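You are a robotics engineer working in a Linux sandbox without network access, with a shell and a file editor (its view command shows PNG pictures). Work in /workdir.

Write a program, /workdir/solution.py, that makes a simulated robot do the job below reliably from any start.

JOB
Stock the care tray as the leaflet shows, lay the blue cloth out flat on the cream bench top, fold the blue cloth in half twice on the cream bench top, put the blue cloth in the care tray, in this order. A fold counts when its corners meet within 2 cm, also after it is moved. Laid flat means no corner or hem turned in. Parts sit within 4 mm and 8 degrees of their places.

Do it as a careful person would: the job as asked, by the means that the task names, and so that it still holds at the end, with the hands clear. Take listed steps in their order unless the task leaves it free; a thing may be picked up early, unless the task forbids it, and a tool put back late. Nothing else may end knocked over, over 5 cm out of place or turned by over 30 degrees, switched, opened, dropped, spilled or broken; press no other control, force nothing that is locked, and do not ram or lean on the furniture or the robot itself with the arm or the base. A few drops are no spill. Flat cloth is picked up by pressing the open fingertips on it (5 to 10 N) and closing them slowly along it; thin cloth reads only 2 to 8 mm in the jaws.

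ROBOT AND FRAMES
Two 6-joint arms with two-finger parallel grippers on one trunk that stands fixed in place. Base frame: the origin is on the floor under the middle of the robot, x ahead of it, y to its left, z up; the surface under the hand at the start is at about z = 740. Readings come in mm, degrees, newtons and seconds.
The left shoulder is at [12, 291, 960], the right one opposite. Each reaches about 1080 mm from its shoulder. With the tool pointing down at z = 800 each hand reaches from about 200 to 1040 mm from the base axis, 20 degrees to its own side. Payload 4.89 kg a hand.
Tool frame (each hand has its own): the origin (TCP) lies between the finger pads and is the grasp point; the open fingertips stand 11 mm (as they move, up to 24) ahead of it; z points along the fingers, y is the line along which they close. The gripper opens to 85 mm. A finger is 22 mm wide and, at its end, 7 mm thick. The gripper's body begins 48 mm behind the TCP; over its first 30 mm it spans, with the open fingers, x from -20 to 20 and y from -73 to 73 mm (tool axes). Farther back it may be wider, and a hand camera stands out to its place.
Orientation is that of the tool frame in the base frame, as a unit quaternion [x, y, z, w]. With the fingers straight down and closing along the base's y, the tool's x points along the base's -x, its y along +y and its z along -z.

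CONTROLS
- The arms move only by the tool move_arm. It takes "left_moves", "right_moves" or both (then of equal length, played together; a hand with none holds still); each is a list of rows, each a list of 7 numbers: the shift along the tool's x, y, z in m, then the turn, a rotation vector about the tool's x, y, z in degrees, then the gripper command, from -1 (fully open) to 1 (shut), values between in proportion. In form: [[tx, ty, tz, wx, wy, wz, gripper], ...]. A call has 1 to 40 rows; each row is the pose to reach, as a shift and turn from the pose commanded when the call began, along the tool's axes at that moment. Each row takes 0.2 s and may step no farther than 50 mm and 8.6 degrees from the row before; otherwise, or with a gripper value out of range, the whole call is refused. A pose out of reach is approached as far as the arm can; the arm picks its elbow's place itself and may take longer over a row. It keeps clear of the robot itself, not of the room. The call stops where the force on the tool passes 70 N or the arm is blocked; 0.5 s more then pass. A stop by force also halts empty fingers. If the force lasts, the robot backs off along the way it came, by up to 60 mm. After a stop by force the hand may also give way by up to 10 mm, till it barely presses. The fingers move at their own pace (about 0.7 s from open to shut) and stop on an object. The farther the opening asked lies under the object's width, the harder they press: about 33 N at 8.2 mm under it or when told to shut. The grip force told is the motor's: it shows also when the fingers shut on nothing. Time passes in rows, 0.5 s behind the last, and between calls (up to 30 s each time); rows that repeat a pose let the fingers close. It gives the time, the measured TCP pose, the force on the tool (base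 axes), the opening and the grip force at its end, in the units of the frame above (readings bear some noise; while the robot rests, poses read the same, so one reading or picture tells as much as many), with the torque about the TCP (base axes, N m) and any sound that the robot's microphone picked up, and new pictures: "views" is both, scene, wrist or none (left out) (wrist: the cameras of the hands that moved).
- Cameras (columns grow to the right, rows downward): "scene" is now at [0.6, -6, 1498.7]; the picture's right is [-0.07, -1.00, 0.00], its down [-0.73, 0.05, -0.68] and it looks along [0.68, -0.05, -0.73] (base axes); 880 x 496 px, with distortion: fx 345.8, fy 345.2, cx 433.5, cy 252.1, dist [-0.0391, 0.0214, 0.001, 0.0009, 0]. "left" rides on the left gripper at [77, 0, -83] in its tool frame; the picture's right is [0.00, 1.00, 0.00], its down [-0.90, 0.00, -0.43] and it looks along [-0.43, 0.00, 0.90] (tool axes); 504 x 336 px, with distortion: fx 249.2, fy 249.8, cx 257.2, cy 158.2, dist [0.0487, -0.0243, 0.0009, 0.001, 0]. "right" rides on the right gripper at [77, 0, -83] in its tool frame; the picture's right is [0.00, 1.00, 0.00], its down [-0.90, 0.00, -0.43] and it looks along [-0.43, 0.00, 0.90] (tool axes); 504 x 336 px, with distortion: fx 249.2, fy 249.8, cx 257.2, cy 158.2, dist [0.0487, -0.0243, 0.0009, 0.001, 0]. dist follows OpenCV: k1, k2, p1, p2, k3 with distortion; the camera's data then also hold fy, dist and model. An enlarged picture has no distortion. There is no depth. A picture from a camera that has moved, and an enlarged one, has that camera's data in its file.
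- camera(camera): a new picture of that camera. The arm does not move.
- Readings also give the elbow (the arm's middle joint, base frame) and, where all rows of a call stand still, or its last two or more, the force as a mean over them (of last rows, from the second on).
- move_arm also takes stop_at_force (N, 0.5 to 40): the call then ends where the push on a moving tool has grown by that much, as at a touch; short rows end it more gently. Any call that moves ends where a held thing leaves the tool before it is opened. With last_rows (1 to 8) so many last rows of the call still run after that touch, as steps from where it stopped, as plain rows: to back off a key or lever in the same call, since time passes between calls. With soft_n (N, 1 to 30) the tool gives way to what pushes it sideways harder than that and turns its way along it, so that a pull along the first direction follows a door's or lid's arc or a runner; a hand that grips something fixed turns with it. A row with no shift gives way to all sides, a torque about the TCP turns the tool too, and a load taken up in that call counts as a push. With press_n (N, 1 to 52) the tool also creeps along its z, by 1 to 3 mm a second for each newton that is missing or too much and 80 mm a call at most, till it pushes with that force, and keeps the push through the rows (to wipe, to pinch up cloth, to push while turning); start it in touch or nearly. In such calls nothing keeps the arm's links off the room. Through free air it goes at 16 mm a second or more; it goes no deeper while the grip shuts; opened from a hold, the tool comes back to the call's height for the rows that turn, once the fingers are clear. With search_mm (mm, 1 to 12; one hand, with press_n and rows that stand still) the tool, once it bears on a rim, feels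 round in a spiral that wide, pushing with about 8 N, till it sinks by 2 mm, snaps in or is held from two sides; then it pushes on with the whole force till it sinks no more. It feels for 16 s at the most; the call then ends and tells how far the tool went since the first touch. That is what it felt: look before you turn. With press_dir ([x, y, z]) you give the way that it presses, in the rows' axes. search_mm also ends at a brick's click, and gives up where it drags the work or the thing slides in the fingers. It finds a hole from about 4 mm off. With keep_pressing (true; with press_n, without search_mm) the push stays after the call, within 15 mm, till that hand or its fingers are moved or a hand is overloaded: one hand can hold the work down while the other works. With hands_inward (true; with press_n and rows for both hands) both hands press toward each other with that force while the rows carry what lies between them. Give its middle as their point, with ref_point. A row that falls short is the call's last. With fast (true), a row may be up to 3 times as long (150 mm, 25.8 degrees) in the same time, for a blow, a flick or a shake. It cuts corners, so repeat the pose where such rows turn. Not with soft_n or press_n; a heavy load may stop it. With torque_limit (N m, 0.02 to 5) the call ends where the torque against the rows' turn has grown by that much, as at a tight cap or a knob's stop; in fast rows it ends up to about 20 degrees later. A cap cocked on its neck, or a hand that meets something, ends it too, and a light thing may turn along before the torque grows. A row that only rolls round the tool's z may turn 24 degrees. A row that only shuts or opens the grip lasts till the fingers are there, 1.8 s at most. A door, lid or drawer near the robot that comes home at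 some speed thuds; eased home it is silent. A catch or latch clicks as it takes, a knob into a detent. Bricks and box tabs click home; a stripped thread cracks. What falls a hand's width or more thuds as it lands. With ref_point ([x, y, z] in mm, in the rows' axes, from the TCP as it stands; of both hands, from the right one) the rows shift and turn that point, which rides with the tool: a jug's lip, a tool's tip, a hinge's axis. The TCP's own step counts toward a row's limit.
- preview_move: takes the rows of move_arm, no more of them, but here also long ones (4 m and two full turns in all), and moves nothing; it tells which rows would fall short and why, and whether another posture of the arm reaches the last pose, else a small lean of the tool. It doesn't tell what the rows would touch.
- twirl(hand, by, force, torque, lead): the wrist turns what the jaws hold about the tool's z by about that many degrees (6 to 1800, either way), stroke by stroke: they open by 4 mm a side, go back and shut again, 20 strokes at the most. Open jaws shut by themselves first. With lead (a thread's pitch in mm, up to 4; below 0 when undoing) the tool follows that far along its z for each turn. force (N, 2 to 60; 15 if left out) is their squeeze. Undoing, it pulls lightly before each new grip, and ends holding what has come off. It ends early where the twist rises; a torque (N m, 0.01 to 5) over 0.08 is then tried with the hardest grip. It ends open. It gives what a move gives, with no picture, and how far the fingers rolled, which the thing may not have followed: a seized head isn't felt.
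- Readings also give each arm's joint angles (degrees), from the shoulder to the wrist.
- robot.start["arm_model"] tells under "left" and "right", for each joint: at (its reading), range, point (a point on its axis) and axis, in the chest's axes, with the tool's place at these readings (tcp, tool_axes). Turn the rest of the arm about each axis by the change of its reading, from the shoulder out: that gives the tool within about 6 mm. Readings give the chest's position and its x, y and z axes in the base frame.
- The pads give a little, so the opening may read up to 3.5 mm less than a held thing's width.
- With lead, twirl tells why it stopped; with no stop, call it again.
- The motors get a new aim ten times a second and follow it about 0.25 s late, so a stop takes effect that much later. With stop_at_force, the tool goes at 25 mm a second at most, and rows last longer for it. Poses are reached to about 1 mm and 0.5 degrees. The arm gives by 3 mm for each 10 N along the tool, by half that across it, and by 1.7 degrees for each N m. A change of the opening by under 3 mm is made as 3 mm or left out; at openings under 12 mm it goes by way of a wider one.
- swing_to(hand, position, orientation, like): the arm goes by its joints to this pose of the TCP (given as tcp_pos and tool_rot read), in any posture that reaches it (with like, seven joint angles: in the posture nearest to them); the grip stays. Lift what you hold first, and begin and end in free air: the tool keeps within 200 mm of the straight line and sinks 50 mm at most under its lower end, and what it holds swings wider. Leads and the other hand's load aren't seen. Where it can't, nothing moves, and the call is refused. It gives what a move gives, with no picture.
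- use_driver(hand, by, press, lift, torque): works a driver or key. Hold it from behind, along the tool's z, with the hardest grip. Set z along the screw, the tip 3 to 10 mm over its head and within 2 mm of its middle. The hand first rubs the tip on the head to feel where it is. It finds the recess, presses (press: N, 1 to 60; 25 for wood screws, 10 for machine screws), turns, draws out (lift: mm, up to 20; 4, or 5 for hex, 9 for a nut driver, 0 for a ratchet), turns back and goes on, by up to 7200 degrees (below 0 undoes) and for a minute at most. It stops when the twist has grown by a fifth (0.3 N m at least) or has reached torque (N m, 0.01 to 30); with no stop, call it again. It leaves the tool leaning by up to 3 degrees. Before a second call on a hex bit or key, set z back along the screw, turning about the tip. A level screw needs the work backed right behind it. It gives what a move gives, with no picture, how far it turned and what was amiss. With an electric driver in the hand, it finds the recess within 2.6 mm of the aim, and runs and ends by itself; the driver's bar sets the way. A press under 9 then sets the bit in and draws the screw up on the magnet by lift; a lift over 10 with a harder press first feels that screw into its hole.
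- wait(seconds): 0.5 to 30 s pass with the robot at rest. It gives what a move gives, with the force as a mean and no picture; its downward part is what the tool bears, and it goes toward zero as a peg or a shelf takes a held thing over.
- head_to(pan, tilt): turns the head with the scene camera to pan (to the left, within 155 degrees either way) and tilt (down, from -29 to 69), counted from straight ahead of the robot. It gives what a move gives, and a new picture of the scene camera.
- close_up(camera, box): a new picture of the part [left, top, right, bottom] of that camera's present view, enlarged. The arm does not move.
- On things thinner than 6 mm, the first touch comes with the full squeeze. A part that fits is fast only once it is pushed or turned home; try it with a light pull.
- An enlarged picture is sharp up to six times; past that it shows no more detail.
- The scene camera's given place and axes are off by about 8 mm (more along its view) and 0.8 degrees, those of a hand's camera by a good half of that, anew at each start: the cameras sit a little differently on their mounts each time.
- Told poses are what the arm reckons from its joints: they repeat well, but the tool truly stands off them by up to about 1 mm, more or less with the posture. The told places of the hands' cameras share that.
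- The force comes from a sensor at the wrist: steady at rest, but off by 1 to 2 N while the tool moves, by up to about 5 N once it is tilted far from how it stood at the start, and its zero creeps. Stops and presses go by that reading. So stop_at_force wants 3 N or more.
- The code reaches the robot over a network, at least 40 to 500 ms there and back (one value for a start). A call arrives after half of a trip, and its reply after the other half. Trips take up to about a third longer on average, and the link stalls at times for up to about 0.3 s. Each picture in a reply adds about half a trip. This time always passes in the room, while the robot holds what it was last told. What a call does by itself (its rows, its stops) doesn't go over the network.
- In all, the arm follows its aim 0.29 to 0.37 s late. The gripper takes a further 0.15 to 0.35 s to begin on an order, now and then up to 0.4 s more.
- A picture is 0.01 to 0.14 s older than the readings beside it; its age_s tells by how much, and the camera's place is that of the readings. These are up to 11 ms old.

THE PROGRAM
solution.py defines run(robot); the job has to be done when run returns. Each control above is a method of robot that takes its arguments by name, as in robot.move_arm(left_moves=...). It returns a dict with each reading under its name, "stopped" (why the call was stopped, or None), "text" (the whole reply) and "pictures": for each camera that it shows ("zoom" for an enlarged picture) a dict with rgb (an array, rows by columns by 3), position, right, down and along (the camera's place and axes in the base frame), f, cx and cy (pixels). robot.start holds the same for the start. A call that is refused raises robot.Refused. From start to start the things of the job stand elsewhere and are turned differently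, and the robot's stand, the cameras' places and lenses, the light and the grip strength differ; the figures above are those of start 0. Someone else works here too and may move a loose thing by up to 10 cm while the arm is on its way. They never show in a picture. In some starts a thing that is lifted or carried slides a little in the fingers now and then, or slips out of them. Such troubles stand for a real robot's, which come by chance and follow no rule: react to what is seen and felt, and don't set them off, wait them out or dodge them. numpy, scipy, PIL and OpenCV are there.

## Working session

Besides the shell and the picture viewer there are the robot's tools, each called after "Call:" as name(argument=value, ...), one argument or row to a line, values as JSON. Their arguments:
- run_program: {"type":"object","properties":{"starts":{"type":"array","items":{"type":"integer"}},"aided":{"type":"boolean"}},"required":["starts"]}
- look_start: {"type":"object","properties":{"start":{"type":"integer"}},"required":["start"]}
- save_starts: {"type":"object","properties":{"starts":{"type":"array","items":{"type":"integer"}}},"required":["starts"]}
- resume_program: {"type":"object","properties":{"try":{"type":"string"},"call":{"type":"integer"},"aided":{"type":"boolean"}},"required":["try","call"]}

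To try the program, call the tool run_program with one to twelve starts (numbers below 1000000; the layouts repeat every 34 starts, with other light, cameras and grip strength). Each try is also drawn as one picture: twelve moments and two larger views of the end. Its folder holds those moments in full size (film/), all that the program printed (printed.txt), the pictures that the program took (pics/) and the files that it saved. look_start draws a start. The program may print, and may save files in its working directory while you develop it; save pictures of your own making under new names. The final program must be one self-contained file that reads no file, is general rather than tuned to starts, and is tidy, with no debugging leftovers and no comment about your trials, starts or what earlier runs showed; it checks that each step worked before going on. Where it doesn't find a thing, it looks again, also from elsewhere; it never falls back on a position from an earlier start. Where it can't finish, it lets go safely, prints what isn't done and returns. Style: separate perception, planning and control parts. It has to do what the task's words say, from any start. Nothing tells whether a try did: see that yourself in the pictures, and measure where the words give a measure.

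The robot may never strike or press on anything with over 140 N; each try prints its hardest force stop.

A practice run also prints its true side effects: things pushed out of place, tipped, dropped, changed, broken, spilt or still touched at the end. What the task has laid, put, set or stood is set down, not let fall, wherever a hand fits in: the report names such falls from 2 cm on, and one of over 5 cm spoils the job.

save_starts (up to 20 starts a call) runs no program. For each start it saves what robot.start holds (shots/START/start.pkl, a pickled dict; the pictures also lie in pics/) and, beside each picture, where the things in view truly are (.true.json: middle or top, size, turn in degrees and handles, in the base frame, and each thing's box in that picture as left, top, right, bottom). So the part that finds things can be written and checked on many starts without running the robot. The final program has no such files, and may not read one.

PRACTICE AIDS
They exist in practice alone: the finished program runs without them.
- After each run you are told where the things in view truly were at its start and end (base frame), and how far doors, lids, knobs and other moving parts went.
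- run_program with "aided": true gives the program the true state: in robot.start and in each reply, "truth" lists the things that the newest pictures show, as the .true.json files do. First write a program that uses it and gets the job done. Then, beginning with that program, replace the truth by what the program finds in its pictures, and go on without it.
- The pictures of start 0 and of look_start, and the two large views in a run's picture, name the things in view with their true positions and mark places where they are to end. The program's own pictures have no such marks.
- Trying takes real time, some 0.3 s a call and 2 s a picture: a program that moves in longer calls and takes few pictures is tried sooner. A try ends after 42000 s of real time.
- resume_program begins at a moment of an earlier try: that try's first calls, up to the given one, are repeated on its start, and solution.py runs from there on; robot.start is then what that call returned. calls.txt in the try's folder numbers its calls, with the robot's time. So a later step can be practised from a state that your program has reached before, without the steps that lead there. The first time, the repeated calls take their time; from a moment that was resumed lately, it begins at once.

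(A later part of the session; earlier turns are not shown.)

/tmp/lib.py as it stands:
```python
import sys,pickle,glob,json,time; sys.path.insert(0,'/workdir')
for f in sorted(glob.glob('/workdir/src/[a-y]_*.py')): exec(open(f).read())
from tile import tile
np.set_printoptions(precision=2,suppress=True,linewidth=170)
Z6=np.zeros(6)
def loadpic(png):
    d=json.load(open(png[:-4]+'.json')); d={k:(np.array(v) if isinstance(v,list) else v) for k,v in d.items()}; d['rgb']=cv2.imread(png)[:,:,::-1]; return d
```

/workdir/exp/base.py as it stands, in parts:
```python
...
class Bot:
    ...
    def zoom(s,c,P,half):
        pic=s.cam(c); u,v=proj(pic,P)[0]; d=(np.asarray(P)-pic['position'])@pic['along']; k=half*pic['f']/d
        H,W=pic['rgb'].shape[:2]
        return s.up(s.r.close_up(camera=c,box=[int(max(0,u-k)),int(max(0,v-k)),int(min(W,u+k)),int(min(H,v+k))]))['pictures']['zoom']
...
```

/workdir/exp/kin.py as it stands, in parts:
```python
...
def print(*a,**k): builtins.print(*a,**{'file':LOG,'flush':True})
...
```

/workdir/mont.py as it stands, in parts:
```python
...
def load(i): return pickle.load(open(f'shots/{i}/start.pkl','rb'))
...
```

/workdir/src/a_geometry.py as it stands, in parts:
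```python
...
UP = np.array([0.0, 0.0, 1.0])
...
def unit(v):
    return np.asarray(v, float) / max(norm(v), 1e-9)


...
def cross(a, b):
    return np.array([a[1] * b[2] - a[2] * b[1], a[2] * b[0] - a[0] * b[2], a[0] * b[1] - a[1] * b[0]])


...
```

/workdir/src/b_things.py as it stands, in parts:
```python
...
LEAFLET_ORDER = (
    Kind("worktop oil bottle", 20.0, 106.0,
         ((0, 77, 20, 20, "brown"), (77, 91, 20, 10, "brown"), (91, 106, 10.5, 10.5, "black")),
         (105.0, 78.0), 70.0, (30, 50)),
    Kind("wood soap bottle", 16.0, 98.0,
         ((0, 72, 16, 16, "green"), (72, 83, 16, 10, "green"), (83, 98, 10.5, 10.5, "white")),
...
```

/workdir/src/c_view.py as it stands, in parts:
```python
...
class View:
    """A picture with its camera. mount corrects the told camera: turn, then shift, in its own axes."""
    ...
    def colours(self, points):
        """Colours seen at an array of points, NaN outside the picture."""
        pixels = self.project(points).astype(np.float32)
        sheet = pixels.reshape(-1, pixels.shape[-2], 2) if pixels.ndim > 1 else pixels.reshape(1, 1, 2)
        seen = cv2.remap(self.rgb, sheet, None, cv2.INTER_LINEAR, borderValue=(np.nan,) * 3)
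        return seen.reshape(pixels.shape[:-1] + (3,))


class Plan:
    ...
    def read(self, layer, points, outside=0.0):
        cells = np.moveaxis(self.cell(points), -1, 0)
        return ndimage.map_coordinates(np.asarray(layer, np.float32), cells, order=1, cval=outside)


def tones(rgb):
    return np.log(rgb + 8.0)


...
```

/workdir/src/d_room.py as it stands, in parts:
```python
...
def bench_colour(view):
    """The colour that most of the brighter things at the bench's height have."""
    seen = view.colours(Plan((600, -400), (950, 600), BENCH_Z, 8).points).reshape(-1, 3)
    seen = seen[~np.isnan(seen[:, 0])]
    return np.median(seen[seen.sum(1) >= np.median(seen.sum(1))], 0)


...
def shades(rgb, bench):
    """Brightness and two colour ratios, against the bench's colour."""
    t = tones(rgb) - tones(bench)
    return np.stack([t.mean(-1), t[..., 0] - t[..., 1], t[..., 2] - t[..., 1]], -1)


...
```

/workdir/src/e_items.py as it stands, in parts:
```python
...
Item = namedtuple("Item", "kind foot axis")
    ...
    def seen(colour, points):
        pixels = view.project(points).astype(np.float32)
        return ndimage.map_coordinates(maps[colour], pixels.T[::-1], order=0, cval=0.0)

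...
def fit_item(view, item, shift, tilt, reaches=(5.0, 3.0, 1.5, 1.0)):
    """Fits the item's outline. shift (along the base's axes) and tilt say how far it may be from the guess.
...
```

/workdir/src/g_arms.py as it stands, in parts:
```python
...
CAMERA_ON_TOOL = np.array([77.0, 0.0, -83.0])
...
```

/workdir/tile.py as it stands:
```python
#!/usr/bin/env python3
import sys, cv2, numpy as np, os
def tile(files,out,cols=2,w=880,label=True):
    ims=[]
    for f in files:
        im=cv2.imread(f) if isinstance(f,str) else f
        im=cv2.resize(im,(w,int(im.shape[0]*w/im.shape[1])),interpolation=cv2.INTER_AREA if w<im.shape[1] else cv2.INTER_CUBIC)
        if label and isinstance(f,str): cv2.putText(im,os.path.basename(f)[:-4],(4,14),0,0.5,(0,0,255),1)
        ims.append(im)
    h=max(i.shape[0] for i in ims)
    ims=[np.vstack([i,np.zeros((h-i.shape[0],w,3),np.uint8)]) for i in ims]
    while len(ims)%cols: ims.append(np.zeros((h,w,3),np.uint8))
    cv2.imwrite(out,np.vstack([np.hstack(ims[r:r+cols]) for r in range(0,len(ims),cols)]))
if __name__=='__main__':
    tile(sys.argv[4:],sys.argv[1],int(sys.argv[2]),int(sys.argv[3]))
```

```bash
cd /workdir; for s in 0 1 3 6; do echo == $s; grep -v "^ *File\|^    [a-zA-Z~^]\|label\|mounts\|STOP stopped in row . (.* hand): the force" runs/014_start$s/log.txt | sed -E 's/\.0?([],])/\1/g; s/(worktop|wood|beeswax|touch-up) //' | cut -c1-130 | tail -$([ $s = 0 ] && echo 22 || echo 14); done
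```

```text
== 0
   58 #47 tray [657.8,-250.2,740] -94.3 ((657.0 -250.0 760.0) -94.0) bench [481.6,-99,740] -0.25 leaf ([980.5,-156.1,740] -12.0)
   58 #49 items ((bottle [2.5,-0.9] 334.0) (bottle [2.5,-0.9] 148.0) (ax jar [-4.5,2.1] 84.0) ( stick [1,0.6] 55.0) (up pen [2,-1.
   64 #53 measure oil bottle 0.34 0.92 [721.6,-502.5,740]
   67 #57 measure oil bottle 0.38 0.63 [722.2,-501,740.1]
   70 #60 measure oil bottle 0.39 0.91 [721.6,-502.3,740]
   79 #64 grip 38.4 25.2
   80 #67  held 0.79 0.79 [-0.6,-0.6,1] [-1.3,0.1,0] true ([0.4,-1.3,-0.7] 0 64.0) 38.4
   82 #70  held 0.89 0.89 [-0.5,-0.6,1.3] [-1.3,0.1,0] true ([1,-1.2,0.2] 0 64.0) 38.4
   88 #73  held 0.86 0.85 [-0,-0.3,1.5] [-1.5,0,0] true ([0.7,0.2,0.2] 0 -95.0) 38.4
   88 #75 tray 0.37 [-0.7,1.4,0] 265.5 ([0.2,1.2,-20] -94.0)
   94 #78 down [0.3,0.4,-0.1] [0.3,-0.2,0.5]
  102 #84 measure soap bottle 0.60 0.86 [525.1,-537.4,740]
  104 #88 measure soap bottle 0.66 0.71 [525.7,-536.4,740]
  107 #91 measure soap bottle 0.53 0.89 [524.9,-537.2,740]
  115 #95 grip 30.8 25.2
  116 #98  held 0.87 0.87 [-1.1,-0.2,0.7] [-1.1,0,0] true ([0.1,-0.6,-0.1] 0 -121.0) 30.8
  118 #101  held 0.90 0.90 [-0.9,-0.3,0.8] [-1,-0,0] true ([0.2,-0.7,0.2] 0 -121.0) 30.8
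  120 #102    STOP stopped in row 5 (right hand): the held thing left the tool; the commanded pose is now the measured one
  120 #102 LOST 23.2
  128 #114 Traceback (most recent call last):
<run_path>.Trouble: the soap bottle is not in its hole

== 1
  134 #131 measure oil bottle 0.43 0.88 [703.2,-524.6,740]
  137 #135 measure oil bottle 0.44 0.73 [703.2,-523.7,740.1]
  140 #138 measure oil bottle 0.40 0.88 [702.9,-524.6,740]
  146 #142 grip 39.2 15.8
  147 #145  held 0.69 0.69 [-0.2,-0.8,0.3] [-1,0,0] true ([1.2,-0.5,-0.3] 0 -90.0) 39.2
  149 #148  held 0.70 0.64 [-5,-0.2,11.8] [2.3,-0.3,0] true ([1,-0.1,0] 0 -90.0) 39.2
  160 #158 measure oil bottle 0.42 0.95 [703.3,-524.9,740]
  163 #162 measure oil bottle 0.43 0.75 [703.4,-523.7,740.1]
  165 #165 measure oil bottle 0.43 0.82 [703.2,-524.8,740.1]
  172 #169 grip 39.2 15.8
  173 #172  held 0.74 0.63 [-4.8,-1.7,26.8] [4.6,1.4,0.2] true ([0.2,-0.6,-0.5] 0 -89.0) 39.2
  178 #175 Traceback (most recent call last):
<run_path>.Trouble: the oil bottle is not in its hole

== 3
   75 #64 grip 38.7 18.8
   76 #67  held 0.80 0.80 [0.2,0.9,1] [-1.6,-0.1,0] true ([1.5,-0,0] 0 93.0) 38.7
   77 #70  held 0.79 0.79 [0.1,0.7,0.6] [-1.5,0,0] true ([1.4,0.1,0.1] 0 93.0) 38.7
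   83 #73  held 0.74 0.71 [-0.2,0.4,1.2] [-1.7,0,0] true ([0.7,0.4,-0.3] 0 -84.0) 38.7
   83 #75 tray 0.57 [-0.4,0.7,0] 276.0 ([-0.3,1.1,-20] -84.0)
   88 #78 down [1,-0.2,-0.1] [-0.6,1.1,0.6]
   93 #84 measure soap bottle 0.52 0.86 [830.5,-76.7,740.1]
   95 #88 measure soap bottle 0.61 0.89 [829.6,-76.3,740]
   97 #91 measure soap bottle 0.51 0.89 [830.5,-77,740.2]
  104 #95 grip 31.2 19.2
  105 #98  held 0.86 0.81 [-4.1,0.2,13.1] [0.5,-0.7,0] true ([0.2,-0.1,3.9] 1 -93.0) 31.2
  113 #110 Traceback (most recent call last):
<run_path>.Trouble: the soap bottle is not in its hole

== 6
  158 #129 tray 0.58 [-0.3,-0.4,0] 269.2 ([-0.2,-0.9,-20] -91.0)
  165 #132 down [-0.2,-0.7,0] [-0.1,0.6,0.7]
  171 #138 measure stick 0.57 0.97 [781.3,-466.1,740]
  175 #141 measure stick 0.48 0.50 [800.7,-470.2,740]
  183 #148 measure stick 0.56 0.96 [781.2,-465.9,740]
  186 #151 measure stick 0.46 0.50 [800.6,-470.7,740]
  194 #158 measure stick 0.57 0.96 [781.1,-466.1,740]
  199 #161 measure stick 0.45 0.43 [800.3,-468.3,740]
  207 #168 measure stick 0.56 0.96 [781,-466,740]
  212 #171 measure stick 0.44 0.56 [801.6,-470.1,740]
  215 #175 measure stick 0.46 0.49 [800.9,-469.6,740]
  215 #175 Traceback (most recent call last):
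<run_path>.Trouble: the stick is not in its hole
```

```bash
cd /workdir; cat > /tmp/pic.py <<'E'
import sys,glob,re
def pic_of_call(D,n):
    # pictures are numbered in reply order; map through the clock-free order of calls.txt
    lines=open(D+'/calls.txt').read().strip().split('\n')
    return lines[n-1]
E
head -5 runs/014_start1/calls.txt | cut -c1-200; sed -n 145,149p runs/014_start1/calls.txt | cut -c1-200; ls runs/014_start1/pics/*zoom.png | tail -12 | xargs -n1 basename | tr '\n' ' '; echo; ls runs/014_start3/pics/*zoom.png | tail -8| xargs -n1 basename | tr '\n' ' '; echo; ls runs/014_start6/pics/*zoom.png | tail -8| xargs -n1 basename | tr '\n' ' '
```

```text
1 2.1 s move_arm
2 4.7 s move_arm
3 5.8 s head_to
4 7.2 s head_to
5 7.9 s camera
145 147.6 s close_up
146 149.1 s move_arm
147 149.1 s camera
148 149.3 s close_up
149 151.9 s move_arm
138_zoom.png 145_zoom.png 149_zoom.png 153_zoom.png 157_zoom.png 165_zoom.png 168_zoom.png 175_zoom.png 179_zoom.png 183_zoom.png 186_zoom.png 194_zoom.png 
095_zoom.png 100_zoom.png 103_zoom.png 111_zoom.png 118_zoom.png 120_zoom.png 122_zoom.png 124_zoom.png 
175_zoom.png 179_zoom.png 183_zoom.png 186_zoom.png 190_zoom.png 194_zoom.png 197_zoom.png 202_zoom.png 
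```

```bash
cd /workdir; ./tile.py v/a.png 3 500 runs/014_start1/pics/{165,168,194}_zoom.png runs/014_start3/pics/111_zoom.png runs/014_start6/pics/{197,202}_zoom.png
```

```text
(no output)
```

View /workdir/v/a.png

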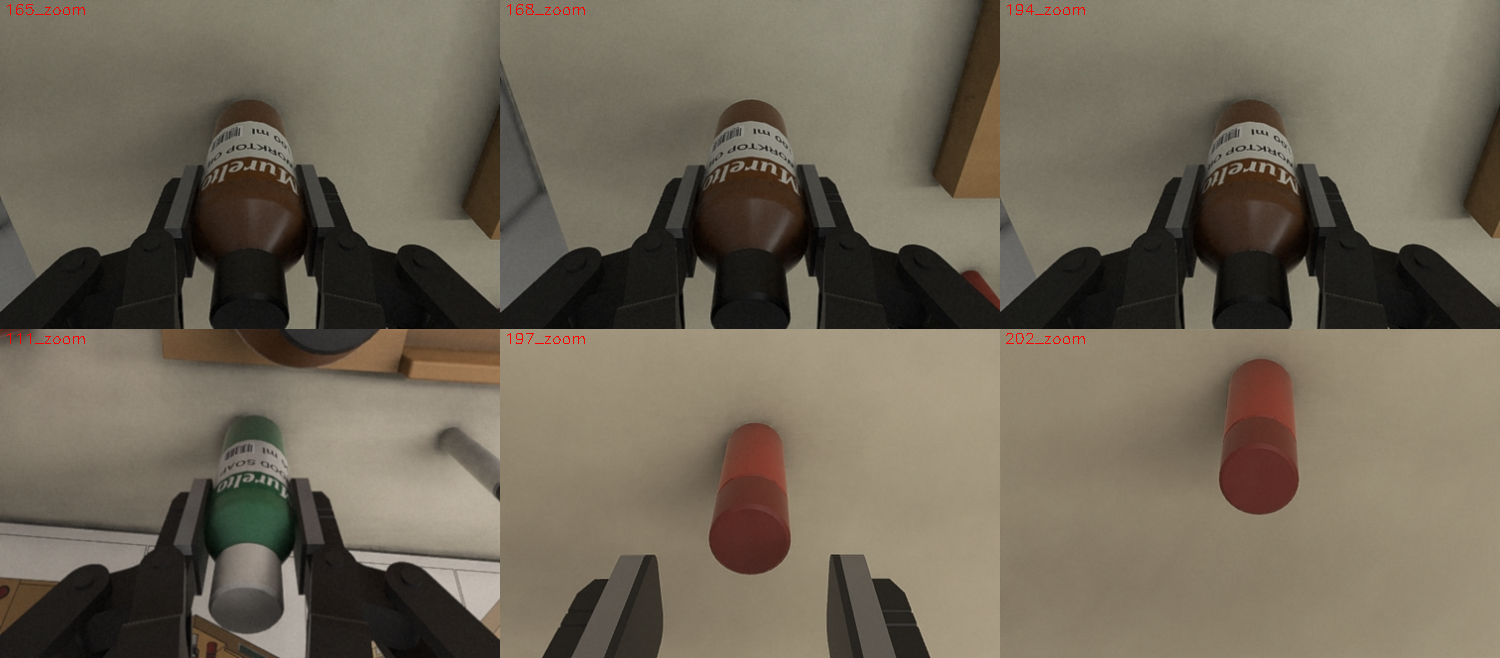

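```bash
cd /workdir; cat > /tmp/h.py <<'E'
exec(open('/tmp/lib.py').read())
import re
CAM=np.column_stack([[0,1,0],[-0.9026,0,-0.4305],[-0.4305,0,0.9026]])
def calls(D):
    zs=sorted(glob.glob(D+'/pics/*zoom.png')); n=[int(l.split()[0]) for l in open(D+'/calls.txt') if 'close_up' in l]
    return dict(zip(n,zs))
for D in sorted(glob.glob('runs/014_*'))+['runs/013_start0']:
    cz=calls(D); mounts,_=pickle.load(open(D+'/cal.pkl','rb')); kind=None; out=[]
    for l in open(D+'/log.txt'):
        m=re.search(r'measure (.*?) \d',l)
        if m: kind=[k for k in LEAFLET_ORDER if k.name==m.group(1)][0]
        m=re.search(r'#(\d+)  held.*true \(\[(.*?)\]',l)
        if not m: continue
        f=cz[int(m.group(1))]; p=loadpic(f); tr=np.array([float(x) for x in m.group(2).split(',')])
        i=int(f.split('/')[-1][:3]); cam=[g for g in glob.glob(D+'/pics/%03d_*.png'%(i-1))][0].split('_')[-1][:-4]
        v=View(p,cam,mounts[cam]); R=v.told.R@CAM.T; P=v.told.p-R@CAMERA_ON_TOOL
        pitch=math.degrees(math.acos(-R[2,2]))
        known=Item(kind,P-UP*(kind.hold+0.2*pitch),UP)
        fits=[fit_item(v,Item(kind,known.foot-UP*s,UP),(0.25,0.25,3),0.25,(2.5,1.5,1)) for s in range(0,36,4)]
        it,sh=max(fits,key=lambda f:f[1]-0.002*abs(f[0].foot[2]-known.foot[2]))
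        d=R.T@(it.foot-known.foot)
        rival=max([s for i_,s in fits if abs(i_.foot[2]-it.foot[2])>4]+[0])
        out.append('%s%s%.0f/%.0f(%.2f,%.2f)'%('!!' if abs(d[2]-tr[2])>3 else '',kind.name.split()[-1][0],d[2],tr[2],sh,rival))
    print(D[5:],' '.join(out))
E
python3 /tmp/h.py
```

```text
Traceback (most recent call last):
  File "/tmp/h.py", line 17, in <module>
    pitch=math.degrees(math.acos(-R[2,2]))
                       ~~~~~~~~~^^^^^^^^^
ValueError: math domain error
```

```bash
cd /workdir; sed -i 's/math.acos(-R\[2,2\])/math.acos(min(1,-R[2,2]))/' /tmp/h.py; python3 /tmp/h.py
```

```text
014_start0 !!b13/-1(0.65,0.60) !!b6/0(0.82,0.64) b-1/0(0.73,0.67) b-0/-0(0.84,0.60) b-0/0(0.87,0.60)
014_start1 b-1/-0(0.68,0.69) b-1/-0(0.73,0.67) b-1/-0(0.68,0.67) !!b11/-0(0.70,0.68) b-1/-0(0.63,0.65) b-1/-0(0.67,0.68) !!b7/0(0.70,0.66) !!b13/-0(0.69,0.67)
014_start15 !!b5/-0(0.73,0.71) b-1/-1(0.57,0.57) !!b5/0(0.71,0.74) !!b-1/-7(0.67,0.70) b1/-0(0.80,0.68) b1/-0(0.89,0.69) b1/0(0.88,0.73) j1/-0(0.82,0.81) j1/0(0.87,0.65) j1/1(0.79,0.71) s1/-0(0.99,0.72) s1/-0(0.96,0.71) s1/0(0.96,0.79) p0/0(0.95,0.73) p0/-1(0.94,0.61) p-0/0(0.93,0.73)Traceback (most recent call last):
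  File "/tmp/h.py", line 15, in <module>
    i=int(f.split('/')[-1][:3]); cam=[g for g in glob.glob(D+'/pics/%03d_*.png'%(i-1))][0].split('_')[-1][:-4]
                                     ~~~~~~~~~~~~~~~~~~~~~~~~~~~~~~~~~~~~~~~~~~~~~~~~~~^^^
IndexError: list index out of range
```

```bash
cd /workdir; cat >> src/e_items.py <<'E'


def item_skin(view, item):
    """Colours of the item's side that faces the camera, by height and angle."""
    kind, foot, axis = item
    toward = unit(cross(cross(axis, view.eye - foot), axis))
    heights, angles = np.arange(1.0, kind.height), np.radians(np.arange(-36, 37, 6))
    radii = np.interp(heights, [z for band in kind.bands for z in band[:2]], [r for band in kind.bands for r in band[2:4]])
    outward = np.outer(np.cos(angles), toward) + np.outer(np.sin(angles), cross(axis, toward))
    return tones(view.colours(foot + heights[:, None, None] * axis + radii[:, None, None] * outward))


def item_slide(view, item, skin):
    """How far the item has slid along its axis, away from its top, since its skin was seen."""
    slides, errors = np.arange(-10.0, 40.0), []
    for slide in slides:
        change = item_skin(view, Item(item.kind, item.foot - slide * item.axis, item.axis)) - skin
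        errors.append(np.nanmean(abs(change - np.nanmedian(change))))
    return float(slides[np.nanargmin(errors)])
E
python3 - <<'E'
s=open('/tmp/h.py').read()
s=s.replace("cam=[g for g in glob.glob(D+'/pics/%03d_*.png'%(i-1))][0].split('_')[-1][:-4]","cam=[g for g in sorted(glob.glob(D+'/pics/*.png')) if g<f and not g.endswith('zoom.png')][-1].split('_')[-1][:-4]")
a=s.index("        fits=["); b=s.index("    print(D[5:]")
s=s[:a]+'''        if fresh: skin=item_skin(v,known); fresh=False; t0=tr[2]; continue
        d=item_slide(v,known,skin)
        out.append('%s%s%.0f/%.0f'%('!!' if abs(d-tr[2]+t0)>2 else '',kind.name.split()[-1][0],d,tr[2]-t0))
'''+s[b:]
s=s.replace("        m=re.search(r'#(\\d+)  held","        if ' grip ' in l: fresh=True\n        m=re.search(r'#(\\d+)  held")
open('/tmp/h.py','w').write(s)
E
python3 /tmp/h.py
```

```text
014_start0 b0/1 b0/1 b0/0
014_start1 b0/0 b0/-0 b0/0
014_start15 b0/-0 b0/0 !!b0/-6 b0/0 b0/0 j0/0 j0/1 s0/0 s0/1 p0/-1 p0/-0
014_start2 b0/0 b0/0 b0/-0 b0/-1 b0/-1 j0/0 j0/0 s0/0 s0/0 p0/0 p0/0
014_start3 b0/0 b0/-0
014_start4 b0/-0 b0/0 b0/-0 b0/-1 j0/1 j0/1 s0/-0 s0/-0 p0/0 p-1/-0
014_start6 b0/1 b0/1 b0/1 b0/-0 j0/0 j0/-1
014_start7 b0/-0 b0/-0 b0/-1 b0/-0 j0/0 j0/0 s0/-0 s-2/-1 p0/0 p1/2
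013_start0 b0/-0 b0/0 b-2/-0 b25/25 b25/24 b25/25 !!j4/54 !!j4/54
```

```bash
cd /workdir; cat > /tmp/b.py <<'E'
exec(open('/tmp/lib.py').read())
rows=[]
for D in sorted(glob.glob('shots/*'))[::3]:
  for cam in ('scene','left'):
    f=D+'/pics/000_%s.png'%cam; d=json.load(open(f[:-4]+'.true.json')); d=d if isinstance(d,list) else d.get('things',d)
    c=[t for t in d if t['name']=='blue cloth' and 'centre' in t]
    if not c: continue
    v=View(loadpic(f),cam,Z6); ref=bench_colour(v); l,t,r,b=[int(x) for x in c[0]['box']]
    sh=shades(v.rgb[max(t,0):b,max(l,0):r],ref).reshape(-1,3); m=sh[(sh[:,2]-sh[:,1])>0.5]
    if len(m)>200: print(D[6:],cam,np.percentile(m,3,0),np.median(m,0),np.percentile(m,97,0))
E
python3 /tmp/b.py
```

```text
0 scene [-1.14 -0.43  0.3 ] [-0.73 -0.34  0.37] [-0.46 -0.23  0.42]
0 left [-1.06 -0.45  0.31] [-0.67 -0.37  0.4 ] [-0.47 -0.23  0.44]
11 scene [-1.27 -0.45  0.3 ] [-0.75 -0.34  0.38] [-0.4  -0.23  0.45]
11 left [-1.04 -0.45  0.31] [-0.67 -0.39  0.4 ] [-0.44 -0.23  0.43]
14 scene [-1.41 -0.45  0.29] [-0.76 -0.38  0.39] [-0.54 -0.23  0.43]
14 left [-1.15 -0.46  0.3 ] [-0.66 -0.38  0.39] [-0.54 -0.24  0.44]
17 scene [-1.37 -0.49  0.3 ] [-0.66 -0.36  0.39] [-0.43 -0.22  0.46]
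17 left [-1.24 -0.5   0.3 ] [-0.7 -0.4  0.4] [-0.51 -0.23  0.46]
2 scene [-1.29 -0.45  0.3 ] [-0.74 -0.34  0.37] [-0.36 -0.23  0.44]
2 left [-1.04 -0.45  0.3 ] [-0.65 -0.4   0.41] [-0.44 -0.23  0.44]
22 scene [-1.23 -0.47  0.29] [-0.62 -0.36  0.39] [-0.4  -0.22  0.46]
22 left [-1.13 -0.45  0.32] [-0.63 -0.41  0.42] [-0.51 -0.23  0.44]
25 scene [-1.28 -0.45  0.29] [-0.68 -0.36  0.38] [-0.44 -0.23  0.43]
25 left [-1.23 -0.44  0.3 ] [-0.62 -0.36  0.39] [-0.4  -0.23  0.43]
28 scene [-1.23 -0.47  0.3 ] [-0.65 -0.38  0.4 ] [-0.4  -0.24  0.45]
28 left [-1.09 -0.46  0.32] [-0.66 -0.39  0.41] [-0.46 -0.24  0.44]
30 scene [-1.23 -0.47  0.3 ] [-0.67 -0.37  0.4 ] [-0.48 -0.22  0.45]
30 left [-1.16 -0.45  0.31] [-0.62 -0.36  0.4 ] [-0.48 -0.22  0.45]
33 scene [-1.27 -0.47  0.3 ] [-0.7  -0.37  0.39] [-0.5  -0.24  0.45]
33 left [-1.14 -0.45  0.32] [-0.7  -0.4   0.41] [-0.51 -0.24  0.44]
6 scene [-1.17 -0.43  0.3 ] [-0.67 -0.36  0.38] [-0.45 -0.23  0.43]
6 left [-1.09 -0.46  0.3 ] [-0.64 -0.39  0.4 ] [-0.47 -0.23  0.44]
9 scene [-1.26 -0.47  0.29] [-0.67 -0.37  0.39] [-0.4  -0.23  0.45]
9 left [-1.02 -0.45  0.31] [-0.65 -0.4   0.4 ] [-0.46 -0.24  0.43]
```

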